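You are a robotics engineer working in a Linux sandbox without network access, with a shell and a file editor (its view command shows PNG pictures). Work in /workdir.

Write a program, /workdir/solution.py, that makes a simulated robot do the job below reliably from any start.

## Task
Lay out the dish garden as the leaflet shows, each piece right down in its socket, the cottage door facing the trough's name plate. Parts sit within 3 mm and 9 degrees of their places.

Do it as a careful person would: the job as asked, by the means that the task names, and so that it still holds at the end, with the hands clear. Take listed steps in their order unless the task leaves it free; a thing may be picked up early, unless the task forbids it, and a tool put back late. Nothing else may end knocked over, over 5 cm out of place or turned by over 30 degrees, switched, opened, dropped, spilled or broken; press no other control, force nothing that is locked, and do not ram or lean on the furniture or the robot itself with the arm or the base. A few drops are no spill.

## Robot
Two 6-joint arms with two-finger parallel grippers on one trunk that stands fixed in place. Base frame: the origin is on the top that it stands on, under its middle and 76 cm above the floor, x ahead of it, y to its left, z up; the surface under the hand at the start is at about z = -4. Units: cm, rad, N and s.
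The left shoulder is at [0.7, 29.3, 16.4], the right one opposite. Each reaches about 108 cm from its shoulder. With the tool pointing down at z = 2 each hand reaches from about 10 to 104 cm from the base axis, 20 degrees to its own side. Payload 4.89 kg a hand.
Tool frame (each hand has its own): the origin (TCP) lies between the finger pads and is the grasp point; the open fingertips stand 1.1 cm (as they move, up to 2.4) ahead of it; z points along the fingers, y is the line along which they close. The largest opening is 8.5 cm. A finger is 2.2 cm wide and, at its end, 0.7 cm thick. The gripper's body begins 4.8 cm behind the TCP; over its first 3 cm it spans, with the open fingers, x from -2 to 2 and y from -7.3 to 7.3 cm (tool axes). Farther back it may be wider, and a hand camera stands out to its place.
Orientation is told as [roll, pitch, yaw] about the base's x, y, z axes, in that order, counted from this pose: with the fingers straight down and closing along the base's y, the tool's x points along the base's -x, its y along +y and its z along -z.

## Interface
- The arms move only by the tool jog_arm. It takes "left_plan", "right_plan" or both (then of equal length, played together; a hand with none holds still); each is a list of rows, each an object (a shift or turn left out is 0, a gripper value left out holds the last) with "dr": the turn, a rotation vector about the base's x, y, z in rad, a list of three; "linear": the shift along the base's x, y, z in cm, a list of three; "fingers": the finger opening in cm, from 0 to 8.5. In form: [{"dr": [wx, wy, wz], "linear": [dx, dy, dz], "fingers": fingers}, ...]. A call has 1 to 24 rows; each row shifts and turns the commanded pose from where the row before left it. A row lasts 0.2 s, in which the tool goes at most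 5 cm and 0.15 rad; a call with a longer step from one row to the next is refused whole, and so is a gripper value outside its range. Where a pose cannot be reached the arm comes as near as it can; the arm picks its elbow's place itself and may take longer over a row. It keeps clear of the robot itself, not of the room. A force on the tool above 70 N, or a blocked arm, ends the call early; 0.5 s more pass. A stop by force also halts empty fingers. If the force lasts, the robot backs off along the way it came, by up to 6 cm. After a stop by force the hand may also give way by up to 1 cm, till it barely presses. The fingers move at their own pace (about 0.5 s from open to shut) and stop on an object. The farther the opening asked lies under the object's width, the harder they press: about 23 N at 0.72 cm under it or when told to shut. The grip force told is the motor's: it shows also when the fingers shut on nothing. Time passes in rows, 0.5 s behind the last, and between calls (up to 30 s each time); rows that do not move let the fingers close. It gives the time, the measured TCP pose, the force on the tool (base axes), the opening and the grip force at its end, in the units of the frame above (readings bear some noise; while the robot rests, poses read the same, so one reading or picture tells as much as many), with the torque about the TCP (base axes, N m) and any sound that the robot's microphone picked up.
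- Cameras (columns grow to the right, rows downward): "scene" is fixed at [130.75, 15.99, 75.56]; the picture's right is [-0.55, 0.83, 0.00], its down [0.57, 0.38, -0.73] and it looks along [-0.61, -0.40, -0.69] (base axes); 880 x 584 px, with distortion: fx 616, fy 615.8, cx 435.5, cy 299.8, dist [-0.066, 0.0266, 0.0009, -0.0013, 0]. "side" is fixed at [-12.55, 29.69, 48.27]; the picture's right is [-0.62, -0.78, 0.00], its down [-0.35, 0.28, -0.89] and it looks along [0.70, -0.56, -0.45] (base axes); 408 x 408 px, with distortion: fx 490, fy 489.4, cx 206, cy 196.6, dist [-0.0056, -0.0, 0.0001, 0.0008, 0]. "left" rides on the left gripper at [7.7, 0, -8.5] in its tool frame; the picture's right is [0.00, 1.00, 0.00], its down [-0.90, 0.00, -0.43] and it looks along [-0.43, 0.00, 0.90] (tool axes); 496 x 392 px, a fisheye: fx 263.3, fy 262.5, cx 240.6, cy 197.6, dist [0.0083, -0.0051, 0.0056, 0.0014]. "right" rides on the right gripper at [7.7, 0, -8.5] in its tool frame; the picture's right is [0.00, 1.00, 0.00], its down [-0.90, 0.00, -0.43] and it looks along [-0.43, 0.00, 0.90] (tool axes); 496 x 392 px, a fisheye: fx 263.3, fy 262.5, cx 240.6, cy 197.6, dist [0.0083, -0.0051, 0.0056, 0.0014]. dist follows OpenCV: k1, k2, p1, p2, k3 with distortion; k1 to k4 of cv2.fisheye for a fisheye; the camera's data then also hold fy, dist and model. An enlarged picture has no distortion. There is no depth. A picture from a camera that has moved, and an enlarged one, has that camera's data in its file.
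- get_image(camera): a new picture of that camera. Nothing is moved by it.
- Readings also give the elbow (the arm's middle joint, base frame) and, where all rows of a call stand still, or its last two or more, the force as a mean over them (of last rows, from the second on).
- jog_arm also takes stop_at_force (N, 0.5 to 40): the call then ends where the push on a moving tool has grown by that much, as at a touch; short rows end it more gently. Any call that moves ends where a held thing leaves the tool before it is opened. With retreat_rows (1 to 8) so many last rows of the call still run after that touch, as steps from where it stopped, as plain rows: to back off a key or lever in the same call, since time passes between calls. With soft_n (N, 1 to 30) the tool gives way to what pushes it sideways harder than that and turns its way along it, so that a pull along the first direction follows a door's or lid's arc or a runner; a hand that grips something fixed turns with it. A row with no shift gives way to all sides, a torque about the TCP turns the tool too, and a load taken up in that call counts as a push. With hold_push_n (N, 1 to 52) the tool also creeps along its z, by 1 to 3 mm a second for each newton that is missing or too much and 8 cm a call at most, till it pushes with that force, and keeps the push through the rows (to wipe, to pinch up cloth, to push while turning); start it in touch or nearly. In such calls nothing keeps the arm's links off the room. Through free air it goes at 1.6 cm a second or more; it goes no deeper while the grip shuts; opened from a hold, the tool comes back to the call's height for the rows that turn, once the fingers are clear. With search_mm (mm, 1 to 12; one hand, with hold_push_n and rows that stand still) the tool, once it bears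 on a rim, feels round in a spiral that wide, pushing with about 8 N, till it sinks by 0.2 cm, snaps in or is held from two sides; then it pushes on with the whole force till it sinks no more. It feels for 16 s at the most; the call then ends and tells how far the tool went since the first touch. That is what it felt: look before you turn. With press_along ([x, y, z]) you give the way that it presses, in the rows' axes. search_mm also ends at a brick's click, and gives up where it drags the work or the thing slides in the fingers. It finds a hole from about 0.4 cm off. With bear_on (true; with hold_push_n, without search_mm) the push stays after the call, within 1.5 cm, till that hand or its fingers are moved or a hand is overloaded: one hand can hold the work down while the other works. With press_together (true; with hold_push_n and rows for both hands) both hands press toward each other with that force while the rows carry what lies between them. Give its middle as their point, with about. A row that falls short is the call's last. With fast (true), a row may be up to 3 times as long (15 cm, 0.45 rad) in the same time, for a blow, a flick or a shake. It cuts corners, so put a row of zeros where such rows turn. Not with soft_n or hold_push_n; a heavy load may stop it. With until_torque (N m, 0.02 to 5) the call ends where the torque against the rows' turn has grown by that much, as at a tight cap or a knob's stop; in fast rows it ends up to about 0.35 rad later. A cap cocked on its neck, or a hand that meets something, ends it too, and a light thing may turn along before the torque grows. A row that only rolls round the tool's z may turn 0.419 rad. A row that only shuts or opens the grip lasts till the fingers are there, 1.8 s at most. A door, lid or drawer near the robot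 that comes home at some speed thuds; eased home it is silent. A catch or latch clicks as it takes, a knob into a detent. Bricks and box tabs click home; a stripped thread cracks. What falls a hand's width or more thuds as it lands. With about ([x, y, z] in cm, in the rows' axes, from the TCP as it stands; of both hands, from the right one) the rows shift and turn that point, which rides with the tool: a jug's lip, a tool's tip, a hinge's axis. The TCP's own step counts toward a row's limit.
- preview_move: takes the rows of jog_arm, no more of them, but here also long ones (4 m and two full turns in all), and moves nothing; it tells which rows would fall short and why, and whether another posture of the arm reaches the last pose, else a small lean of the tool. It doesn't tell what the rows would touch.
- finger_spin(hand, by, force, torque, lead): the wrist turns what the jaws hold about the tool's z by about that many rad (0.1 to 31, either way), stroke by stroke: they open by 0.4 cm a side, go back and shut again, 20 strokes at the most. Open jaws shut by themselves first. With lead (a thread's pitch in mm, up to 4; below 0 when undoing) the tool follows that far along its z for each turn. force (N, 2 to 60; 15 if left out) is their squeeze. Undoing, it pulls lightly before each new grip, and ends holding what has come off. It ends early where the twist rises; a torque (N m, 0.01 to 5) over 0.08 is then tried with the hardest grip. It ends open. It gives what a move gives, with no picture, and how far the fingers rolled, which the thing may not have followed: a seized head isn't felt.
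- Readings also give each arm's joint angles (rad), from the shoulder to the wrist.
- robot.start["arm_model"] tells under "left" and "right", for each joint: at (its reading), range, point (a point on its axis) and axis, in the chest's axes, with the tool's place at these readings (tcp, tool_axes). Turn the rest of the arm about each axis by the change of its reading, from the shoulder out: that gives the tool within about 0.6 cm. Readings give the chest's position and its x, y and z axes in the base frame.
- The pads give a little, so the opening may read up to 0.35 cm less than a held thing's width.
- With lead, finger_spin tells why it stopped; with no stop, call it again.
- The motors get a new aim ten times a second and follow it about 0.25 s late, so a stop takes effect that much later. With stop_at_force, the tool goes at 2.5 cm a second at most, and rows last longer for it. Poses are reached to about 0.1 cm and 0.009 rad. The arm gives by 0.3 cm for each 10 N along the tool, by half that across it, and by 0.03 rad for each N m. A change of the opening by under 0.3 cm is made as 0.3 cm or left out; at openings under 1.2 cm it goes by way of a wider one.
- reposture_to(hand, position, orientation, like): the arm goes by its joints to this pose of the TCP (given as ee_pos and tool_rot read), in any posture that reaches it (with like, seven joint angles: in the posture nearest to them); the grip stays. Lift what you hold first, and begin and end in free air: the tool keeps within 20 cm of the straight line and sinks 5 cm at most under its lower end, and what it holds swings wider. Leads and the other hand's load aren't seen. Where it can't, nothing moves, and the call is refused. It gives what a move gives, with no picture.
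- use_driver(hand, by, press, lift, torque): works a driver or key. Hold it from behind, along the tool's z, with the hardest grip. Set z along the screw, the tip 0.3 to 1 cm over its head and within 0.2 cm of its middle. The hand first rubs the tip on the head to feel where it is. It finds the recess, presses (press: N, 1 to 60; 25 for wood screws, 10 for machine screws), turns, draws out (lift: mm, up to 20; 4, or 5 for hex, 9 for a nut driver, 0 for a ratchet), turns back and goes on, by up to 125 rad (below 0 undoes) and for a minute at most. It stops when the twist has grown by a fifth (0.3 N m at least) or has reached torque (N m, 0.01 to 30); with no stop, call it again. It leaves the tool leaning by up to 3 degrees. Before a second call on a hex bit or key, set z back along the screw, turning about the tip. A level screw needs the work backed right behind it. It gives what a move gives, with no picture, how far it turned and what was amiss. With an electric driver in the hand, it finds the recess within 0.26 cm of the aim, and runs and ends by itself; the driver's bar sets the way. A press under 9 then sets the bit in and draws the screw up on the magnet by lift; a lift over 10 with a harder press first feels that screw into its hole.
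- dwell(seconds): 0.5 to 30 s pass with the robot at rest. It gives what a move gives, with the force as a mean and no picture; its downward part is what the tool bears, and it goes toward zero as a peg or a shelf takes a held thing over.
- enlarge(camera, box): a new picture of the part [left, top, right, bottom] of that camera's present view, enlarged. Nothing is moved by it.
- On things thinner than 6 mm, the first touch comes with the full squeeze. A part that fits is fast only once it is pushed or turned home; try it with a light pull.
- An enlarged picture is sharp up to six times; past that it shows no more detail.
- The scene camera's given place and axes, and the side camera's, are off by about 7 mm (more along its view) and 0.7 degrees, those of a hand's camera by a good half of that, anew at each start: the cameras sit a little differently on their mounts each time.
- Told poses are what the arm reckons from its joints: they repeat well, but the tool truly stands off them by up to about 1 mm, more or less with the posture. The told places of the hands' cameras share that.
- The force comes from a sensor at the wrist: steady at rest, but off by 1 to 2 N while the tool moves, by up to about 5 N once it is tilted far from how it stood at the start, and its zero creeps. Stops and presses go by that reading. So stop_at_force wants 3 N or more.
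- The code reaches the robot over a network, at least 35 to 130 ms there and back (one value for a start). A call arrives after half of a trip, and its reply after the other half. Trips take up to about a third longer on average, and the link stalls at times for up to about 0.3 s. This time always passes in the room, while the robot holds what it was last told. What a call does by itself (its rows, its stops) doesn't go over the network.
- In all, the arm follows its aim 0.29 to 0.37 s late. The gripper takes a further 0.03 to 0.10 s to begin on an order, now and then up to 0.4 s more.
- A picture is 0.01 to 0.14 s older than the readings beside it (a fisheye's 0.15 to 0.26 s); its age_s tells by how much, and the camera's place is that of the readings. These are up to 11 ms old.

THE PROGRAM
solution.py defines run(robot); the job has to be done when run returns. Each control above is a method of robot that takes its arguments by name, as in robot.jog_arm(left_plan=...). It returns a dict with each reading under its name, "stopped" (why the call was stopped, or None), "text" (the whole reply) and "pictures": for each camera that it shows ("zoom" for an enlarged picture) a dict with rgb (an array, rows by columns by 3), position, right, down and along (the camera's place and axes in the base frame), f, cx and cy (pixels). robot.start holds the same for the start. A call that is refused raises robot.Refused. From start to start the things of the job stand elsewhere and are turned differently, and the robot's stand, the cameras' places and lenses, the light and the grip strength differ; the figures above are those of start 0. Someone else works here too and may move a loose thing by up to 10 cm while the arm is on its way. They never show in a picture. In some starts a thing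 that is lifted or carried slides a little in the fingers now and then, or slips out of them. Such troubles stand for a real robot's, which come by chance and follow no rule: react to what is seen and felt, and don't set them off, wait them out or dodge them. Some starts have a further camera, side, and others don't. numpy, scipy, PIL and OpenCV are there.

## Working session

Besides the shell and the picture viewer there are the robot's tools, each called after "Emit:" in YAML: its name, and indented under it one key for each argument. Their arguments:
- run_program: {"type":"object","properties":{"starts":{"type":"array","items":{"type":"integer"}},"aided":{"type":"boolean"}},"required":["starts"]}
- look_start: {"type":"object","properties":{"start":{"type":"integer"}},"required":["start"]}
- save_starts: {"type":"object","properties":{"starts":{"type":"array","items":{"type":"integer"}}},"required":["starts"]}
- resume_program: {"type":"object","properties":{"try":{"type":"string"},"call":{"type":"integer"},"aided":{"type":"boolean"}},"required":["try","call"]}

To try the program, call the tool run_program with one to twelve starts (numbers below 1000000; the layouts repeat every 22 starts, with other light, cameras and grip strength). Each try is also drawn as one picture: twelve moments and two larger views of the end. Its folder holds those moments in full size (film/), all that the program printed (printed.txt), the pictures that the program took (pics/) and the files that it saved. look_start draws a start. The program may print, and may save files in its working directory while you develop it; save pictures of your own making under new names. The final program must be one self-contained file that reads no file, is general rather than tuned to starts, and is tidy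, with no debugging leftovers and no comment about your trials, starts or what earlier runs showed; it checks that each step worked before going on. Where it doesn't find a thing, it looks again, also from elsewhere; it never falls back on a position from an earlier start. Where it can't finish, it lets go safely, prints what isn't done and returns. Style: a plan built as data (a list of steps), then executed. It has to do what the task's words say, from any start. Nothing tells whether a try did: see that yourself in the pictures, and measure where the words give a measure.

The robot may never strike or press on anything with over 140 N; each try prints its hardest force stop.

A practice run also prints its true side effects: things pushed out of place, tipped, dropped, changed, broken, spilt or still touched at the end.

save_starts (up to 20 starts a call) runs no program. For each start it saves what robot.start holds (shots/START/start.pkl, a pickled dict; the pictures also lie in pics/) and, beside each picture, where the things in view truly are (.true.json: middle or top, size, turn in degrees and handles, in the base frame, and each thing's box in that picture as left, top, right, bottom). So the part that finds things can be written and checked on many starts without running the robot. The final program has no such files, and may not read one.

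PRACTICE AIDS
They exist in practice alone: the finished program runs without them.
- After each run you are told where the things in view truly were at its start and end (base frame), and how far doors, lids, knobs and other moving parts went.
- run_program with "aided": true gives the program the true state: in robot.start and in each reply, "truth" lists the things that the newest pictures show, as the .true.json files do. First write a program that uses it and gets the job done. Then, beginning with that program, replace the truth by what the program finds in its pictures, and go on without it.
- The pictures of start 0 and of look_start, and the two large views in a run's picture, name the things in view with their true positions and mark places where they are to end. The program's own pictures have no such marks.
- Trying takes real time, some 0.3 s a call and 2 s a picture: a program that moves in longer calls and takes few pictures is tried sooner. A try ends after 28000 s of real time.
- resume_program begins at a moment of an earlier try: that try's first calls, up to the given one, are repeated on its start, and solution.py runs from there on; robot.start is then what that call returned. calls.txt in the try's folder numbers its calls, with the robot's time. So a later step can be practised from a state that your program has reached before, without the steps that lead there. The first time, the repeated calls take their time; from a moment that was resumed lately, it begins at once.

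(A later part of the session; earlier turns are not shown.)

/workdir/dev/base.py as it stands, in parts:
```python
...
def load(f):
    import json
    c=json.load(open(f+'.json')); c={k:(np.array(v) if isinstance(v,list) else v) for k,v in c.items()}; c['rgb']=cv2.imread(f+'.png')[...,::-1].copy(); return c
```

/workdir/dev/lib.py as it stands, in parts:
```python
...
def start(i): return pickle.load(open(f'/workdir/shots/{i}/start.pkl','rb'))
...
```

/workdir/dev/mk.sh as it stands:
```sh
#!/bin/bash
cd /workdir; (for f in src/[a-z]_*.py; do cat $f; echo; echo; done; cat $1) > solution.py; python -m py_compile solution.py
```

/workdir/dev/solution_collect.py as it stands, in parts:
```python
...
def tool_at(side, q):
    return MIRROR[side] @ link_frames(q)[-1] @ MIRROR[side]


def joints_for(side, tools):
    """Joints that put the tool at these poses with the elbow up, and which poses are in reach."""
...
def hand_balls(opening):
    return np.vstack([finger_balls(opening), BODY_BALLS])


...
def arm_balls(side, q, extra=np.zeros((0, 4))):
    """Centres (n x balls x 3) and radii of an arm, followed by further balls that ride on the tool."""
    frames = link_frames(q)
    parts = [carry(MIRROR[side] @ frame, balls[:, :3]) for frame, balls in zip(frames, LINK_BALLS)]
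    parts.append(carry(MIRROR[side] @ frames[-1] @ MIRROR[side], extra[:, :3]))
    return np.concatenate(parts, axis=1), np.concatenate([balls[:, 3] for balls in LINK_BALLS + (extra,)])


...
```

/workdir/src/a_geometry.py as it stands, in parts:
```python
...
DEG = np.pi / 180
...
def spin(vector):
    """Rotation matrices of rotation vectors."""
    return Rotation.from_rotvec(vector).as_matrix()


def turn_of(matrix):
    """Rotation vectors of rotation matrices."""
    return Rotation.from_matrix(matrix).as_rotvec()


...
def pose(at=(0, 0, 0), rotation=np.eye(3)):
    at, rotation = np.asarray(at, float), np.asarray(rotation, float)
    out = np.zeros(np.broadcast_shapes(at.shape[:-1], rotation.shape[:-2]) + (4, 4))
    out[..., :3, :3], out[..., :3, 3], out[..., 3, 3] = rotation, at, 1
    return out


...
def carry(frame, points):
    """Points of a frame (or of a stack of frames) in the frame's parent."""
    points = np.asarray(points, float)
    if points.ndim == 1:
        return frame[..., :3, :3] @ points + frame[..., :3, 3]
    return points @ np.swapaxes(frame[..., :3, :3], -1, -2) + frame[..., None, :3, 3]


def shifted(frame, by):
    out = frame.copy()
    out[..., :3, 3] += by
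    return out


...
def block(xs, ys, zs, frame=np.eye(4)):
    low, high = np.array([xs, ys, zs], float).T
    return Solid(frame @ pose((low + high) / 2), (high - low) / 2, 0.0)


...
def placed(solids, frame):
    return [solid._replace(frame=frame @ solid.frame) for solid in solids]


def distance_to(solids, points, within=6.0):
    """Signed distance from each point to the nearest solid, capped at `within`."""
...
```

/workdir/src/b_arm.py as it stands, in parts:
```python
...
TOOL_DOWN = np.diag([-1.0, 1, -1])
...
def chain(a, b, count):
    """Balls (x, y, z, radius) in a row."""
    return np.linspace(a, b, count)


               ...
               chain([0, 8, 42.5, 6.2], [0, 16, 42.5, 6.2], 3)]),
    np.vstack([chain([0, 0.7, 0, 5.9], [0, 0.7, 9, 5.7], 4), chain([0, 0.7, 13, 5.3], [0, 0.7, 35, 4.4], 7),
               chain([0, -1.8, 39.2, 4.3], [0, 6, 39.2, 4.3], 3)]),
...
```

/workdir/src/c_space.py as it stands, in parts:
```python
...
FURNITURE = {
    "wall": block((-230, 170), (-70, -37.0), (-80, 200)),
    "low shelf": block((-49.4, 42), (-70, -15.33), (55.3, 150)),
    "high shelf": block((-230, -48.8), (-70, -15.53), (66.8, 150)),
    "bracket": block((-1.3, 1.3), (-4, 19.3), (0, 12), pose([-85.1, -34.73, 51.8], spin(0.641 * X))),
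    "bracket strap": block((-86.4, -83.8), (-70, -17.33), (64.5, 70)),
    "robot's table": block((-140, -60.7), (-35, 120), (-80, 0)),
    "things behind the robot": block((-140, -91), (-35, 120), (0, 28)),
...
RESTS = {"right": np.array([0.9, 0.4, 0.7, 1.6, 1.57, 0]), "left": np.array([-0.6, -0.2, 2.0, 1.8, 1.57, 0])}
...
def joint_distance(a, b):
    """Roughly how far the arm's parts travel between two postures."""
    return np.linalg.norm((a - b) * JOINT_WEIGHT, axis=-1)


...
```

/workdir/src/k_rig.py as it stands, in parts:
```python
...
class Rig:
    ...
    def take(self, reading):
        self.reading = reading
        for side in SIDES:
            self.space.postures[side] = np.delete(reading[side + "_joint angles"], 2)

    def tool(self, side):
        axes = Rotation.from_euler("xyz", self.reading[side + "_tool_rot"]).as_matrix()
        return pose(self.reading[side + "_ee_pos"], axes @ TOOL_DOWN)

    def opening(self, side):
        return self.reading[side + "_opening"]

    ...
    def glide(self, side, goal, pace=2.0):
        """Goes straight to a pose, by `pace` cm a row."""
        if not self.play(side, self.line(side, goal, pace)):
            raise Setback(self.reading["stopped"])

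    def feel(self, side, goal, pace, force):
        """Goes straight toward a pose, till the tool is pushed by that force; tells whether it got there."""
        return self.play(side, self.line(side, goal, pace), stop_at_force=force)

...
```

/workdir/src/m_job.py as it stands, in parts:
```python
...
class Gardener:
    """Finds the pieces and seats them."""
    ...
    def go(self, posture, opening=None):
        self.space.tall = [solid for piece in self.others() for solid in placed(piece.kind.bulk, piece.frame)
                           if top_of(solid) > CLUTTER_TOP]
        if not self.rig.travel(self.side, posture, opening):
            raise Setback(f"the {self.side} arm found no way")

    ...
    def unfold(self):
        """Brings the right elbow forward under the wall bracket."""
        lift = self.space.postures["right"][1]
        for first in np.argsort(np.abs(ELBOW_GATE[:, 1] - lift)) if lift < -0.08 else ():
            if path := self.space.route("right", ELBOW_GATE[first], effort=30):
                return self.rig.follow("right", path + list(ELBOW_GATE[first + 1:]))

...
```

```bash
cd /workdir && python - <<'E'
import re
p='src/c_space.py'; s=open(p).read()
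s=s.replace('''    "bracket": block((-1.3, 1.3), (-4, 19.3), (0, 12), pose([-85.1, -34.73, 51.8], spin(0.641 * X))),
    "bracket strap": block((-86.4, -83.8), (-70, -17.33), (64.5, 70)),
''','''    "bracket": block((-2.5, 2.5), (-6, 20.9), (0, 14), pose([-85.35, -34.73, 53.65], spin(0.5 * X))),
''')
open(p,'w').write(s)
p='src/b_arm.py'; s=open(p).read()
s=s.replace("chain([0, 0.7, 0, 5.9], [0, 0.7, 9, 5.7], 4)","chain([0, 1.6, 0.9, 5.8], [0, 0.7, 9, 5.5], 4)")
open(p,'w').write(s)
E
cat dev/t22.py; cat dev/t25.py | head -40; python -c "
import pickle;s=pickle.load(open('/workdir/shots/0/start.pkl','rb'))
for j in s['arm_model']['right']['joints'] if 'joints' in s['arm_model']['right'] else s['arm_model']['right']: print(j)"
```

```text
exec(open('/workdir/dev/lib.py').read())
PL=[('echeveria',None,(-10.8,-5.6,-1.0)),('nerve plant',None,(-6,-5.5,-1.0)),('fern',None,(2,-5.5,-1.0)),('cottage',None,(8.7,-4.5,-.45)),('cottage roof',None,(8.7,-4.5,3.05)),('chimney',None,(7.5,-4.5,4.35)),
('beehive',None,(-10.6,0,-.57)),('bridge',None,(-2.8,1.2,-.8)),('well',None,(4.7,1.7,-.3)),('yellow toadstool',None,(-5.6,6.2,-.55)),('red toadstool',None,(11,1.4,-.55)),('fence',None,(3.8,6.6,-.9)),('fence',None,(10,6.6,-.9)),('lantern post',None,(-10.1,5.8,-.6)),('firebox',None,(-10.1,5.8,3.0)),('lantern roof',None,(-10.1,5.8,4.8))]
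rng=np.random.default_rng(0)
def true_pieces(i):
    T=truth(i); T=T if len([t for t in T if 'leaflet' not in t['name']])==16 else T+truth(i+22); T=[t for t in T if 'leaflet' not in t['name']]; out=[]; used=[]
    for name,_,at in PL:
        t=next(t for t in T if (kname(t)==name or kname(t)=='toadstool' and 'toad' in name) and not any(t is u for u in used)); used.append(t)
        k=KINDS[name]; R=spin((t['yaw']+180)*DEG*Z)
        if t['tilt']>3: R=spin(rng.uniform(0,7)*Z)@spin(t['tilt']*DEG*(X if k.repeats else Y))
        f=pose(t['centre']-R@[0,0,t['size'][2]/2],R)
        if t['tilt']>3:
            tr=pose(O+[*stand(i),0]); P=carry(f,k.body.corners); f=shifted(f,(ground_under(tr,P)-P[:,2]).max()*Z)
        out.append(Piece(k,f,t['tilt']<=3))
    return out
if __name__=='__main__':
  res=[]
  for i in map(int,sys.argv[1:]):
    tr=pose(O+[*stand(i),0]); sp=Space(tr); P=true_pieces(i)
    sp.postures={'left':joints_for('left',pose([45,40,22],spin(-.5*Z)@TOOL_DOWN))[0][0],'right':ELBOW_GATE[-1].copy()}
    print('layout',i)
    for p,(name,_,at) in zip(P,PL):
        for hop in range(4):
            t0=time.time(); pl=Planner(sp,p.kind,[o for o in P if o is not p]); m=pl.best(p.frame,tr@pose(at))
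            if not m.side: print('   NONE',name,p.middle-tr[:3,3],round(tilt_of(p.frame)/DEG)); break
            put=m.put; goal=m.put@inv(m.take)@p.frame; staged=m.purpose!='seat'
            print(f"  {name:17s} at {(p.middle-tr[:3,3]).round(0)} tilt {tilt_of(p.frame)/DEG:3.0f} {m.side:5s} w{m.pinch.width} cost {m.cost:.1f} tilts {angle_between(m.take[:3,2],-Z)/DEG:.0f}/{angle_between(put[:3,2],-Z)/DEG:.0f} {'STAGED %s %s %.0f'%(m.purpose,(goal[:3,3]-tr[:3,3]).round(0),tilt_of(goal)/DEG) if staged else ''} room {sp.link_room(m.side,m.postures).min():.1f} {time.time()-t0:.1f}s")
            res.append((i,name,m)); sp.postures[m.side]=m.postures[2]; p.frame=goal
            if not staged: break
        p.frame=tr@pose(at); sp.tall+=[s for s in placed(p.kind.bulk,p.frame) if s.frame[2,3]+s.half[2]>3.6]
  pickle.dump([(i,n,tuple(m[:2])+(m.postures,)) for i,n,m in res],open(f'/workdir/dev/moves_{sys.argv[1]}.pkl','wb'))
exec(open('/workdir/dev/lib.py').read())
for i in range(40):
    for t in truth(i):
        if t['name'] not in TNAME and 'toad' not in t['name']: print(i,t,np.array(t['centre'])-O-[*stand(i),0])
s=start(0)
for j in s['arm_model']['right']['joints'] if isinstance(s['arm_model']['right'],dict) and 'joints' in s['arm_model']['right'] else [s['arm_model']['right']]: print(j)
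CAPS=(chain([0,0,-10,6],[0,0,2,6],3),
 np.vstack([chain([0,3.8,0,6],[0,15.8,0,6],4),chain([0,13.8,0,5],[0,13.8,40,5],14)]),
 np.vstack([chain([0,2.7,0,5.5],[0,14.7,0,5.5],4),chain([0,.7,1,3.8],[0,.7,39,3.8],16),chain([0,-1.3,39.2,4],[0,12.7,39.2,4],6)]),
 np.vstack([chain([-1,0,0,4],[11,0,0,4],5)]),chain([0,0,-26.2,4],[0,0,-14.2,4],6))
A=tool_attitudes([np.pi/2,-np.pi/2,0.4,np.pi-.4],np.arange(5,76,2.5)*DEG,np.arange(-130,60,4)*DEG)
def room(tr,q,B):
    fr=link_frames(q); c=np.concatenate([carry(f,b[:,:3]) for f,b in zip(fr,B)],1); r=np.concatenate([b[:,3] for b in B])
    return (distance_to(placed(FURNITURE.values(),tr),c[:,3:],12)-r[3:]).min(1)
for i in range(22):
    tr=pose(O+[*stand(i),0])
    for t in truth(i):
        p=np.array(t['centre'])-tr[:3,3]
        if p[0]>10 and p[1]<-5 or p[0]>27:
            P=np.array(t['centre']); P[2]=max(t['foot_top_z'][0],-4)+1.6 if t['tilt']<20 else P[2]
            tools=pose(P-1.9*A[:,:,2],A); q,ok=joints_for('right',tools); ok&=joints_for('right',shifted(tools,5*Z))[1]
            if not ok.any(): print(i,t['name'],p,'unreachable'); continue
            a,b=room(tr,q[ok],LINK_BALLS),room(tr,q[ok],CAPS); k=a.argmax(); z=A[ok][k][:,2]
            if a.max()<3: print(i,stand(i),t['name'],t['tilt'],p,f'model {a.max():.1f} capsules {b.max():.1f} tilt {np.arccos(-z[2])/DEG:.0f} heading {np.arctan2(z[1],z[0])/DEG:.0f}',q[ok][k])
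at
range
point
axis
slides
tcp
tool_axes
```

```bash
cd /workdir && python -c "
import pickle;s=pickle.load(open('/workdir/shots/0/start.pkl','rb'))
m=s['arm_model']['right']
for k in m: print(k,m[k])"; python dev/t25.py 2>&1 | grep -v "^{\|leaflet" | cut -c1-200
```

```text
at [0.08814, -0.6463, 0.0, 2.20854, 1.56259, 1.57115, 0.08849]
range [[-2.96706, 2.96706], [-1.65806, 1.95477], [0.0, 0.0], [0.03491, 2.86234], [-1.15192, 4.76475], [-2.96706, 2.96706], [-3.05433, 3.05433]]
point [[6.0, -42.0, 0.0], [4.78, -28.25, 0.0], [4.78, -28.25, 0.0], [-19.56, -43.56, 33.93], [19.49, -40.1, 34.27], [18.37, -27.45, 34.27], [28.34, -26.58, 24.27]]
axis [[0.0, 0.0, 1.0], [-0.0881, 0.9961, 0.0], [0.0, 0.0, 0.0], [-0.0881, 0.9961, 0.0], [0.0881, -0.9961, 0.0], [-0.9961, -0.0881, -0.0003], [0.0003, -0.0003, -1.0]]
slides [False, False, False, False, False, False, False]
tcp [28.34, -26.58, 10.07]
tool_axes [[-1.0, 0.0002, -0.0003], [0.0002, 1.0, -0.0003], [0.0003, -0.0003, -1.0]]
0 [0. 0.] plug fern 85 [ 22.9  -21.02  -2.5 ] model 0.5 capsules 1.2 tilt 50 heading -66 [ 0.07  1.5   0.31  2.19  2.38 -1.66]
2 [0. 0.] straw beehive 0 [ 25.7  -17.33  -2.  ] model 1.3 capsules 2.0 tilt 45 heading -54 [ 0.08  1.53  0.21  2.22  2.22 -1.66]
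6 [0. 0.] lantern firebox 0 [ 29.5  -14.83  -2.8 ] model -1.0 capsules -0.3 tilt 42 heading -34 [ 0.05  1.58  0.11  2.33  1.99 -1.66]
11 [0. 0.] plug nerve plant 87 [ 23.3  -19.73  -2.5 ] model 1.6 capsules 2.3 tilt 50 heading -66 [ 0.09  1.55  0.18  2.11  2.38 -1.64]
19 [0. 0.] plug fern 0 [ 25.6  -19.93  -1.1 ] model -0.1 capsules 0.6 tilt 47 heading -58 [ 0.06  1.59  0.11  2.18  2.28 -1.69]
```

```bash
cd /workdir && cat > dev/exp2.py <<'E'


def note(*a, **k): pass
def run(robot):
    np.set_printoptions(precision=2, suppress=True)
    out = open('out.txt', 'w')
    g = Gardener(robot); rig = g.rig; sp = g.space
    sp.trough[:] = pose([79.8, -19.275, 0])
    g.go(RESTS['left']); g.side = 'right'; g.unfold()
    def to(q):
        q0 = sp.postures['right']
        n = 2 + int(joint_distance(q0, q) / 2)
        tools = tool_at('right', np.linspace(q0, q, n)[1:])
        batch = [rig.tool('right'), *tools, tools[-1]]
        rows = [{"linear": (b[:3, 3] - a[:3, 3]).tolist(), "dr": turn_of(b[:3, :3] @ a[:3, :3].T).tolist()} for a, b in zip(batch, batch[1:])]
        rig.take(robot.jog_arm(right_plan=rows))
        return {k: v for k, v in rig.reading.items() if 'leant' in k or 'reach' in k or 'sound' in k}
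    for tilt, op in ((0, 3.0), (45, 3.0), (-40, 4.6), (20, 0.6)):
        R = spin(-tilt * DEG * Y) @ TOOL_DOWN
        t = pose([70, 8, 12], R)
        g.go(joints_for('right', t)[0][0], op)
        b = hand_balls(op); low = (carry(t, b[:, :3])[:, 2] - b[:, 3]).min()
        rig.glide('right', shifted(t, (-3.2 - low) * Z))
        rig.feel('right', shifted(t, (-5 - low) * Z), 0.1, 4)
        t2 = rig.tool('right'); b = hand_balls(rig.opening('right'))
        print('touch', tilt, op, rig.opening('right'), (carry(t2, b[:, :3])[:, 2] - b[:, 3]).min(), rig.reading['right_force'], file=out, flush=True)
        rig.glide('right', t)
    for q0 in ([0.14, 1.58, 0.14, 2.75, 1.99, -1.66], [0.14, 1.45, 0.35, 2.4, 2.0, -1.66]):
        q0 = np.array(q0)
        g.go(q0)
        for pan in np.r_[0.1, 0.085, np.arange(0.075, -0.02, -0.004)]:
            hit = to(np.r_[pan, q0[1:]])
            c, r = arm_balls('right', sp.postures['right'])
            gap = (distance_to(placed([FURNITURE['leaflet']], sp.trough), c[0], 30.) - r)
            print(round(pan, 3), hit, rig.reading['stopped'], sp.postures['right'], gap.min().round(2), gap.argmin(), file=out, flush=True)
            if any('leant' in k for k in hit) or rig.reading['stopped'] or gap.min() < -2.2:
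                robot.enlarge(camera='scene', box=[100, 100, 500, 400])
                break
        to(q0)
    robot.enlarge(camera='scene', box=[100, 100, 500, 400])
E
dev/mk.sh dev/exp2.py
```

```text
(no output)
```

Emit:
run_program:
  starts: [6]

```text
start 6: the program crashed; ended at 36 s after 12 calls; force stops 0; side effects: none; picture: runs/015_start6/film.png
truly, at the start (base frame, cm): cottage middle [47.2, -29.6, -0.7], turned -144.0 degrees; cottage roof middle [39.1, -37.7, -2.3], turned 2.0 degrees; cottage chimney middle [58.4, -21.1, -1.1], turned 57.0 degrees; plug fern middle [104.6, -16.2, 0.1], turned 62.0 degrees; garden toadstool middle [58.3, -13.4, -0.7], turned -104.0 degrees; picket fence middle [40.5, -24.5, -0.8], turned 180.0 degrees; wishing well middle [25.7, -26.8, -1.3], turned 117.0 degrees; plug nerve plant middle [92.1, -39.5, -1.5], turned -48.0 degrees; lantern post middle [55.9, -1.1, -1.8], turned -114.0 degrees; picket fence middle [40.5, -17.4, -0.8], turned 180.0 degrees; garden bridge middle [25.9, -6.9, -2.1], turned 104.0 degrees; lantern firebox middle [109.3, -34.1, -2.8], turned 4.0 degrees; garden toadstool middle [76.6, -0.4, -1.9], turned 46.0 degrees; plug echeveria middle [36.8, -5.3, -0.2], turned 23.0 degrees; lantern roof middle [50.0, -13.0, -1.7], turned -131.0 degrees; straw beehive middle [72.8, -5.2, -0.8], turned -57.0 degrees
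truly, at the end (base frame, cm): cottage middle [47.2, -29.6, -0.7], turned -144.0 degrees; cottage roof middle [39.1, -37.7, -2.3], turned 2.0 degrees; cottage chimney middle [58.4, -21.1, -1.1], turned 57.0 degrees; plug fern middle [104.6, -16.2, 0.1], turned 62.0 degrees; garden toadstool middle [58.3, -13.4, -0.7], turned -104.0 degrees; picket fence middle [40.5, -24.5, -0.8], turned 180.0 degrees; wishing well middle [25.7, -26.8, -1.3], turned 117.0 degrees; plug nerve plant middle [92.1, -39.5, -1.5], turned -48.0 degrees; lantern post middle [55.9, -1.1, -1.8], turned -114.0 degrees; picket fence middle [40.5, -17.4, -0.8], turned 180.0 degrees; garden bridge middle [25.9, -6.9, -2.1], turned 104.0 degrees; lantern firebox middle [109.3, -34.1, -2.8], turned 4.0 degrees; garden toadstool middle [76.6, -0.4, -1.9], turned 46.0 degrees; plug echeveria middle [36.8, -5.3, -0.2], turned 23.0 degrees; lantern roof middle [50.0, -13.0, -1.7], turned -131.0 degrees; straw beehive middle [72.8, -5.2, -0.8], turned -57.0 degrees
Traceback (most recent call last):
  File "solution.py", line 2030, in run
    rig.glide('right', shifted(t, (-3.2 - low) * Z))
    ~~~~~~~~~^^^^^^^^^^^^^^^^^^^^^^^^^^^^^^^^^^^^^^^
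  File "solution.py", line 1612, in glide
    if not self.play(side, self.line(side, goal, pace)):
           ~~~~~~~~~^^^^^^^^^^^^^^^^^^^^^^^^^^^^^^^^^^^
  File "solution.py", line 1600, in play
    if not self.jog(side, rows, **options):
           ~~~~~~~~^^^^^^^^^^^^^^^^^^^^^^^
  File "solution.py", line 1588, in jog
    raise Setback("a pose was out of reach")
<run_path>.Setback: a pose was out of reach
```

```bash
cd /workdir; cat runs/015_start6/out.txt | cut -c1-250; ls runs/015_start6/pics
```

```text
touch 0 3.0 3.03 -3.9532456210027056 [-0.2, 0.0, 1.1]
touch 45 3.0 3.03 -3.9062154808346485 [1.1, 0.6, 2.3]
000_left.json
000_left.png
000_right.json
000_right.png
000_scene.json
000_scene.png
000_side.json
000_side.png
```

```bash
cd /workdir && ls && wc -l src/* && cat build.py && cat dev/mk.sh
```

```text
__pycache__
build.py
dev
pics
runs
shots
snap
solution.py
src
start0
v
   128 src/a_geometry.py
   120 src/b_arm.py
   193 src/c_space.py
    52 src/d_paints.py
    85 src/e_shapes.py
   266 src/f_sight.py
   163 src/g_kit.py
   158 src/h_bench.py
   189 src/i_finding.py
   169 src/j_moves.py
   131 src/k_rig.py
    23 src/l_plan.py
   304 src/m_job.py
  1981 total
import glob,sys,re
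src='\n\n'.join(open(f).read() for f in sorted(glob.glob('/workdir/src/[a-z]_*.py')))
if 'final' in sys.argv: src=''.join(l for l in src.splitlines(True) if '#DBG' not in l)
else: src+=open('/workdir/dev/tail.py').read()
open('/workdir/solution.py','w').write(src); compile(src,'solution.py','exec'); print(len(src.splitlines()),'lines')
#!/bin/bash
cd /workdir; (for f in src/[a-z]_*.py; do cat $f; echo; echo; done; cat $1) > solution.py; python -m py_compile solution.py
```

```bash
cd /workdir && cat src/a_geometry.py src/b_arm.py src/c_space.py
```

```text
"""Lays out the dish garden as its leaflet shows, with two arms and their cameras.

Lengths are in cm and angles in rad. A pose is a 4 x 4 matrix in the base frame.
"""
from collections import namedtuple
from dataclasses import dataclass, field, replace
from functools import cached_property, lru_cache
from itertools import islice

import cv2
import numpy as np
from scipy.optimize import least_squares
from scipy.spatial import ConvexHull
from scipy.spatial.transform import Rotation

cv2.setNumThreads(1)

# ---------------------------------------------------------------- poses and solids

X, Y, Z = np.eye(3)
DEG = np.pi / 180


def unit(v):
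    v = np.asarray(v, float)
    return v / np.maximum(np.linalg.norm(v, axis=-1, keepdims=True), 1e-12)


def spin(vector):
    """Rotation matrices of rotation vectors."""
    return Rotation.from_rotvec(vector).as_matrix()


def turn_of(matrix):
    """Rotation vectors of rotation matrices."""
    return Rotation.from_matrix(matrix).as_rotvec()


def angle_between(a, b):
    return np.arccos(np.clip(np.sum(unit(a) * unit(b), axis=-1), -1, 1))


def swing(a, b):
    """The shortest rotation that takes direction a to direction b."""
    axis = np.cross(a, b)
    if np.linalg.norm(axis) < 1e-9:
        axis = np.cross(a, X if abs(a[0]) < 0.9 else Y)
    return spin(unit(axis) * angle_between(a, b))


def pose(at=(0, 0, 0), rotation=np.eye(3)):
    at, rotation = np.asarray(at, float), np.asarray(rotation, float)
    out = np.zeros(np.broadcast_shapes(at.shape[:-1], rotation.shape[:-2]) + (4, 4))
    out[..., :3, :3], out[..., :3, 3], out[..., 3, 3] = rotation, at, 1
    return out


def inv(frame):
    back = np.swapaxes(frame[..., :3, :3], -1, -2)
    return pose(-(back @ frame[..., :3, 3:])[..., 0], back)


def carry(frame, points):
    """Points of a frame (or of a stack of frames) in the frame's parent."""
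    points = np.asarray(points, float)
    if points.ndim == 1:
        return frame[..., :3, :3] @ points + frame[..., :3, 3]
    return points @ np.swapaxes(frame[..., :3, :3], -1, -2) + frame[..., None, :3, 3]


def shifted(frame, by):
    out = frame.copy()
    out[..., :3, 3] += by
    return out


def nudged(frame, twist):
    """The frame shifted by twist[:3] and turned about its origin by twist[3:], in parent axes."""
    return pose(frame[:3, 3] + twist[:3], spin(twist[3:]) @ frame[:3, :3])


def between(a, b, shares):
    """Poses on the straight way from a to b."""
    shares = np.asarray(shares, float)[:, None]
    turn = turn_of(b[:3, :3] @ a[:3, :3].T)
    return pose(a[:3, 3] + shares * (b[:3, 3] - a[:3, 3]), spin(shares * turn) @ a[:3, :3])


def apart(a, b):
    """Distance and angle between two poses."""
    return np.linalg.norm(a[:3, 3] - b[:3, 3]), np.linalg.norm(turn_of(a[:3, :3] @ b[:3, :3].T))


Solid = namedtuple("Solid", "frame half rounding")


def block(xs, ys, zs, frame=np.eye(4)):
    low, high = np.array([xs, ys, zs], float).T
    return Solid(frame @ pose((low + high) / 2), (high - low) / 2, 0.0)


def drum(radius, zs, at=(0, 0)):
    middle = pose([*at, (zs[0] + zs[1]) / 2])
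    return Solid(middle, np.array([radius, radius, (zs[1] - zs[0]) / 2]), radius)


def placed(solids, frame):
    return [solid._replace(frame=frame @ solid.frame) for solid in solids]


def distance_to(solids, points, within=6.0):
    """Signed distance from each point to the nearest solid, capped at `within`."""
    flat = points.reshape(-1, 3).astype(np.float32)
    best = np.full(len(flat), within, np.float32)
    for frame, half, rounding in solids:
        extent = np.abs(frame[:3, :3]) @ half + within
        near = np.flatnonzero(np.abs(flat[:, 2] - frame[2, 3]) < extent[2])
        for axis in (1, 0):
            near = near[np.abs(flat[near, axis] - frame[axis, 3]) < extent[axis]]
        if len(near):
            x, y, z = (np.abs((flat[near] - frame[:3, 3]) @ frame[:3, :3]) - half).T
            side = corner_distance(x + rounding, y + rounding) - rounding
            best[near] = np.minimum(best[near], corner_distance(side, z))
    return best.reshape(points.shape[:-1])


def corner_distance(a, b):
    return np.hypot(np.maximum(a, 0), np.maximum(b, 0)) + np.minimum(np.maximum(a, b), 0)
# ---------------------------------------------------------------- the arms and hands

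SIDES = ("right", "left")
MIRROR = {"right": np.eye(4), "left": np.diag([1.0, -1, 1, 1])}
TOOL_DOWN = np.diag([-1.0, 1, -1])
SHOULDER = np.array([6.0, -42.0, 16.41])
UPPER_ARM, FOREARM, WRIST_OFFSET, WRIST_LINK, HAND_LENGTH = 42.5, 39.2, 13.4, 10.0, 24.2
JOINT_LOW = np.array([-1.2, -1.0, 0.10, -1.05, 0.40, -3.02])
JOINT_HIGH = np.array([1.7, 1.80, 2.768, 4.60, 2.74, 3.02])
JOINT_WEIGHT = np.array([70.0, 70, 45, 25, 25, 9])
CAMERA_IN_TOOL = pose([7.686, 0, -8.472], spin(-0.4449 * Y) @ spin(np.pi / 2 * Z))
WIDEST = 8.5


def link_frames(q):
    """Frames of turret, upper arm, forearm, wrist and tool of the right arm at joints q (n x 6)."""
    pan, lift, elbow, pitch, lean, roll = np.atleast_2d(q).T[..., None]
    turret = pose(SHOULDER, spin(pan * Z))
    upper = turret @ pose(rotation=spin(lift * Y))
    fore = upper @ pose([0, 0, UPPER_ARM], spin(elbow * Y))
    wrist = fore @ pose([0, WRIST_OFFSET, FOREARM], spin(-pitch * Y))
    flange = wrist @ pose([WRIST_LINK, 0, 0], spin((np.pi / 2 - lean) * X) @ spin(-roll * Z))
    return turret, upper, fore, wrist, flange @ pose([0, 0, -HAND_LENGTH], TOOL_DOWN)


def tool_at(side, q):
    return MIRROR[side] @ link_frames(q)[-1] @ MIRROR[side]


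def joints_for(side, tools):
    """Joints that put the tool at these poses with the elbow up, and which poses are in reach."""
    tools = MIRROR[side] @ np.reshape(tools, (-1, 4, 4)) @ MIRROR[side]
    axes = tools[:, :3, :3] @ TOOL_DOWN
    x, y, z = (tools[:, :3, 3] + HAND_LENGTH * axes[:, :, 2] - SHOULDER).T
    out = np.sqrt(np.maximum(x * x + y * y - WRIST_OFFSET ** 2, 0))
    pan = np.arctan2(y, x) - np.arctan2(WRIST_OFFSET, out)
    axes = spin(-pan[:, None] * Z) @ axes
    lean = np.arccos(np.clip(-axes[:, 1, 2], -1, 1))
    slope = np.arctan2(axes[:, 0, 2], axes[:, 2, 2])
    roll = -np.arctan2(axes[:, 1, 0], axes[:, 1, 1])
    r, z = out - WRIST_LINK * np.cos(slope), z + WRIST_LINK * np.sin(slope)
    bend = (r * r + z * z - UPPER_ARM ** 2 - FOREARM ** 2) / (2 * UPPER_ARM * FOREARM)
    elbow = np.arccos(np.clip(bend, -1, 1))
    lift = np.arctan2(r, z) - np.arctan2(FOREARM * np.sin(elbow), UPPER_ARM + FOREARM * np.cos(elbow))
    q = np.stack([pan, lift, elbow, lift + elbow - slope, lean, roll], axis=1)
    return q, (out > 8) & np.all((q > JOINT_LOW) & (q < JOINT_HIGH), axis=1)


def chain(a, b, count):
    """Balls (x, y, z, radius) in a row."""
    return np.linspace(a, b, count)


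LINK_BALLS = (
    chain([0, 0, -10, 7], [0, 0, 1.5, 6.5], 3),
    np.vstack([chain([0, 8, 0, 6.2], [0, 16, 0, 6.2], 3), chain([0, 13.8, 7, 5.8], [0, 13.8, 36, 5.6], 7),
               chain([0, 8, 42.5, 6.2], [0, 16, 42.5, 6.2], 3)]),
    np.vstack([chain([0, 1.6, 0.9, 5.8], [0, 0.7, 9, 5.5], 4), chain([0, 0.7, 13, 5.3], [0, 0.7, 35, 4.4], 7),
               chain([0, -1.8, 39.2, 4.3], [0, 6, 39.2, 4.3], 3)]),
    np.vstack([chain([-2.8, 0, 0, 4.4], [6, 0, 0, 4.2], 4), [[0, -4, 0, 4.2]]]),
    chain([0, 0, -26.2, 4.4], [0, 0, -12.5, 4.1], 6),
)
BODY_BALLS = np.vstack([
    chain([0, -2.1, -7.4, 2.3], [0, 2.1, -7.4, 2.3], 3), [[0, 0, -6.3, 2.1]],
    [[x, y, -10.6, 1.5] for x, y in 2.5 * np.c_[np.cos(np.arange(8) * np.pi / 4), np.sin(np.arange(8) * np.pi / 4)]],
    [[-4.8, y, z, 1.35] for y in (-0.95, 0.95) for z in (-9.1, -11.3)],
    [[x, y, z, 1.0] for y in (-0.75, 0.75) for x, z in ((8.3, -8.9), (9.3, -10.3), (7.1, -9.5), (7.8, -11.1))],
    [[5.3, 0, -11.6, 1.2]],
])


def fingertip(opening):
    """How far the fingertips stand ahead of the TCP."""
    return np.sqrt(5.75 ** 2 - (opening / 2 - 0.57) ** 2) - 3.3


def finger_balls(opening):
    """Both fingers as balls: small ones along the edges of the pads, larger ones for the linkage."""
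    face, tip = opening / 2, fingertip(opening)
    edge = [(x, tip - 0.1) for x in (-1.0, -0.5, 0, 0.5, 1.0)]
    edge += [(x, tip - back) for x in (-1.0, 1.0) for back in (0.7, 1.4, 2.2, 3.0, 3.7)]
    balls = [[x, face + y, z, 0.1] for x, z in edge for y in (0.1, 0.6)]
    balls += [[x, face + 1.0, tip - back, 0.4] for x in (-0.4, 0.4) for back in (1.0, 1.8, 2.6, 3.4)]
    for x in (-0.85, 0.85):
        balls += chain([x, face + 0.75, tip - 4.5, 0.75], [1.4 * x, 1.4, -7.6, 0.8], 4).tolist()
        balls += chain([x, face + 2.55, tip - 5.1, 0.8], [x, 6.0, -6.9 - 0.2 * opening, 0.85], 4).tolist()
    balls = np.array(balls)
    return np.vstack([balls, balls * [1, -1, 1, 1]])


def hand_balls(opening):
    return np.vstack([finger_balls(opening), BODY_BALLS])


def coarse_hand_balls(opening):
    """A few balls that enclose the hand, for travel."""
    face, tip = opening / 2, fingertip(opening)
    finger = np.array([[0, face + 0.6, tip - 0.9, 1.5], [0, face + 0.6, tip - 2.8, 1.5],
                       [0, face + 1.7, tip - 4.9, 2.1], [0, 5.0, -7.3, 2.7]])
    body = [[0, 0, -7.8, 3.6], [-4.5, 0, -10.2, 3.0], [8.1, 0, -9.9, 2.4]]
    return np.vstack([finger, finger * [1, -1, 1, 1], body])


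def arm_balls(side, q, extra=np.zeros((0, 4))):
    """Centres (n x balls x 3) and radii of an arm, followed by further balls that ride on the tool."""
    frames = link_frames(q)
    parts = [carry(MIRROR[side] @ frame, balls[:, :3]) for frame, balls in zip(frames, LINK_BALLS)]
    parts.append(carry(MIRROR[side] @ frames[-1] @ MIRROR[side], extra[:, :3]))
    return np.concatenate(parts, axis=1), np.concatenate([balls[:, 3] for balls in LINK_BALLS + (extra,)])


LINK_START = np.cumsum([0] + [len(balls) for balls in LINK_BALLS])
MAST = [block((-2, 2), (-2, 2), (0, 120)), block((-5, 6), (-5, 5), (0, 13))]


def ball_gaps(centres, radii, others, other_radii):
    """Smallest gap between two sets of balls, for each of n postures."""
    square = (np.sum(centres ** 2, -1)[..., None] + np.sum(others ** 2, -1)[..., None, :]
              - 2 * centres @ np.swapaxes(others, -1, -2))
    return (np.sqrt(np.maximum(square, 0)) - radii[:, None] - other_radii).min(axis=(-1, -2))
# ---------------------------------------------------------------- the room and ways through it

# The furniture is given in the trough's frame: its origin lies under the trough's middle at
# z = 0, and its y points to the name plate.
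TABLE_Z, BOARD_Z, MOSS_Z = -4.0, -2.8, 0.6
TABLE_X, TABLE_Y = (-58.4, 32.1), (-37.0, 43.4)
BOARD_X, BOARD_Y = (-52.2, 26.5), (-15.9, 15.9)
TROUGH_X, TROUGH_Y, TROUGH_TOP = (-13.9, 13.9), (-9.4, 9.4), 1.0
FURNITURE = {
    "wall": block((-230, 170), (-70, -37.0), (-80, 200)),
    "low shelf": block((-49.4, 42), (-70, -15.33), (55.3, 150)),
    "high shelf": block((-230, -48.8), (-70, -15.53), (66.8, 150)),
    "bracket": block((-2.5, 2.5), (-6, 20.9), (0, 14), pose([-85.35, -34.73, 53.65], spin(0.5 * X))),
    "robot's table": block((-140, -60.7), (-35, 120), (-80, 0)),
    "things behind the robot": block((-140, -91), (-35, 120), (0, 28)),
    "counter": block((34.5, 100), (-40, 26), (-80, 10.7)),
    "things on the counter": block((37, 100), (-40, 30), (5, 17)),
    "leaflet": block((-33.3, 8.8), (0, 30.5), (0, 8), pose([0, -15.9, -4], spin(2.085 * X))),
    "leaflet stand": block((-33.3, 8.8), (-37, -23.6), (-4, 9)),
}
CLUTTER_TOP = 3.6
CLUTTER = block(TABLE_X, TABLE_Y, (-80, CLUTTER_TOP))
# The right elbow passes under the wall bracket only folded and swung toward the wall.
ELBOW_GATE = np.array([
    [-0.25, -0.60, 2.70, 2.75, 1.2, 0], [-0.52, -0.40, 2.76, 3.30, 1.0, 0], [-0.63, -0.29, 2.76, 3.75, 1.0, 0],
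    [-0.65, -0.20, 2.76, 3.85, 1.0, 0], [-0.56, -0.11, 2.76, 3.85, 1.0, 0], [-0.30, 0.00, 2.70, 3.70, 1.0, 0],
    [0.15, 0.08, 2.35, 2.75, 1.3, 0],
])
RESTS = {"right": np.array([0.9, 0.4, 0.7, 1.6, 1.57, 0]), "left": np.array([-0.6, -0.2, 2.0, 1.8, 1.57, 0])}
MARGIN, ARM_MARGIN = 0.7, 3.0


class Space:
    """Knows what stands where, and finds joint paths that keep clear of it."""

    def __init__(self, trough):
        self.trough = trough
        self.postures = {}
        self.riding = {side: coarse_hand_balls(WIDEST) for side in SIDES}
        self.tall = []
        self.random = np.random.default_rng(0)

    def furniture(self):
        return placed(FURNITURE.values(), self.trough) + MAST

    def link_room(self, side, q, count=LINK_START[4]):
        """Room to spare between an arm's first `count` balls and all that stands about, and between hand and arm."""
        centres, radii = arm_balls(side, q, self.riding[side])
        first, hand, own = LINK_START[1], LINK_START[4] + 2, LINK_START[2] + 9
        solids = self.furniture() + placed([CLUTTER], self.trough) + self.tall
        gaps = distance_to(solids, centres[:, first:count], 5.0 + radii.max()) - radii[first:count]
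        to_itself = ball_gaps(centres[:, hand:], radii[hand:], centres[:, :own], radii[:own])
        return np.minimum(gaps.min(1) - MARGIN, to_itself - 2 * MARGIN)

    def mate_room(self, side, q, mate_posture):
        mate = mate_of(side)
        return ball_gaps(*arm_balls(side, q, self.riding[side]), *arm_balls(mate, mate_posture, self.riding[mate])) - ARM_MARGIN

    def travel_room(self, side, q):
        """Room to spare for a whole arm and its load, which travel above all that is on the table."""
        return np.minimum(self.link_room(side, q, None), self.mate_room(side, q, self.postures[mate_of(side)]))

    def is_open(self, side, a, b, allowance=()):
        """Whether the straight joint move from a to b is clear.

        `allowance` lists (posture, lack) pairs: postures that are short of room already, from which
        the arm may move off as long as that gets no worse.
        """
        q = np.linspace(a, b, 2 + int(joint_distance(a, b) / 1.5))
        for part in (q[::5], q):
            room = self.travel_room(side, part)
            need = np.zeros(len(part))
            for posture, lack in allowance:
                need = np.minimum(need, lack - 0.1 + 0.04 * joint_distance(part, posture))
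            if np.any(room < need) or np.any(wrist_reach(part) < 7):
                return False
        return True

    def route(self, side, goal, effort=400):
        """Joint postures from the present one to the goal, joined by clear straight moves, or None."""
        start = self.postures[side]
        allowance = [(q, self.travel_room(side, q)[0]) for q in (start, goal)]
        allowance = [(q, lack) for q, lack in allowance if lack < 0]

        def is_open(a, b):
            return self.is_open(side, a, b, allowance)

        if is_open(start, goal):
            return [start, goal]
        path = self._swing_out(start, goal, is_open) or self._search(start, goal, is_open, effort)
        return path and self._shorten(path, is_open)

    @staticmethod
    def _swing_out(start, goal, is_open):
        """Paths of the usual shapes: raise the hand, swing the turret out, then stretch or fold."""
        for rise in (0.0, 0.12):
            lifted = [q + rise * np.array([0, -0.3, -1, -1.3, 0, 0]) for q in (start, goal)]
            for pan in (start[0], goal[0], 0.55, 0.75, 0.95):
                swung = [np.r_[pan, q[1:]] for q in lifted]
                path = [start, lifted[0], *swung, lifted[1], goal]
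                if all(in_limits(q) for q in path[1:-1]) and all(is_open(a, b) for a, b in zip(path, path[1:])):
                    return path
        return None

    def _search(self, start, goal, is_open, effort):
        """Grows a tree of clear moves from each end until the two meet."""
        trees = [[start], [goal]], [[-1], [-1]]
        for attempt in range(effort):
            mine = attempt % 2
            aim = start + (goal - start) * self.random.uniform() + self.random.normal(size=6) * [.4, .25, .35, .5, .3, .3]
            aim = np.clip(aim, JOINT_LOW, JOINT_HIGH)
            for which in (mine, 1 - mine):
                nodes, parents = trees[0][which], trees[1][which]
                nearest = int(np.argmin(joint_distance(np.array(nodes), aim)))
                span = max(joint_distance(nodes[nearest], aim), 1e-6)
                reach = [share for share in (1.0, 12 / span, 4 / span) if share <= 1]
                tip = next((q for q in (nodes[nearest] + share * (aim - nodes[nearest]) for share in reach)
                            if is_open(nodes[nearest], q)), None)
                if tip is None:
                    break
                nodes.append(tip)
                parents.append(nearest)
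                if which != mine and np.allclose(tip, aim):
                    halves = [self._branch(trees[0][k], trees[1][k]) for k in (0, 1)]
                    return halves[0][::-1] + halves[1][1:]
                aim = tip
        return None

    @staticmethod
    def _branch(nodes, parents):
        branch, index = [], len(nodes) - 1
        while index >= 0:
            branch.append(nodes[index])
            index = parents[index]
        return branch

    @staticmethod
    def _shorten(path, is_open):
        short, index = [path[0]], 0
        while index < len(path) - 1:
            index = next(k for k in range(len(path) - 1, index, -1) if k == index + 1 or is_open(path[index], path[k]))
            short.append(path[index])
        return short


def mate_of(side):
    return SIDES[1 - SIDES.index(side)]


def joint_distance(a, b):
    """Roughly how far the arm's parts travel between two postures."""
    return np.linalg.norm((a - b) * JOINT_WEIGHT, axis=-1)


def in_limits(q):
    return bool(np.all((q > JOINT_LOW) & (q < JOINT_HIGH)))


def wrist_reach(q):
    """How far the wrist stands out from the turret; near zero the turret's angle is undefined."""
    lift, bend = q[..., 1], q[..., 1] + q[..., 2]
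    return UPPER_ARM * np.sin(lift) + FOREARM * np.sin(bend) + WRIST_LINK * np.cos(bend - q[..., 3])


def tool_attitudes(yaws, tilts, headings):
    """Tool axes for every yaw, with the fingers leaning by every tilt toward every heading."""
    leans = [np.zeros(3)] + [tilt * np.array([np.sin(h), -np.cos(h), 0]) for tilt in tilts for h in headings]
    return (spin(leans)[:, None] @ spin(np.outer(yaws, Z))[None] @ TOOL_DOWN).reshape(-1, 3, 3)


VIEW_ATTITUDES = tool_attitudes(np.arange(-165, 180, 30) * DEG, np.array([20, 40, 55]) * DEG, np.arange(0, 360, 45) * DEG)
VIEW_RAYS = unit([[np.tan(side), -np.tan(up), 1] for side in (-0.35, 0, 0.35) for up in (0.12, 0.42)])


def viewing_postures(space, side, target, direction, distance):
    """Clear postures in which the hand camera sees the target from about that direction, best first."""
    rays = carry(pose(rotation=CAMERA_IN_TOOL[:3, :3]), VIEW_RAYS)
    target_in_tool = CAMERA_IN_TOOL[:3, 3] + distance * rays
    axes = np.repeat(VIEW_ATTITUDES, len(rays), axis=0)
    offsets = np.tile(target_in_tool, (len(VIEW_ATTITUDES), 1))
    tools = pose(target - (axes @ offsets[..., None])[..., 0], axes)
    q, reachable = joints_for(side, tools)
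    eyes = carry(tools, CAMERA_IN_TOOL[:3, 3])
    miss = angle_between(eyes - target, direction)
    cost = miss + joint_distance(q, space.postures[side]) / 250
    order = np.flatnonzero(reachable & (miss < 0.6))
    order = order[np.argsort(cost[order])]
    for first in range(0, len(order), 40):
        batch = order[first:first + 40]
        for index in batch[space.link_room(side, q[batch], None) > 0.4]:
            sight = np.linspace(eyes[index], target, 16)[:-2]
            if distance_to(space.furniture(), sight).min() > 1.0:
                yield q[index]
```

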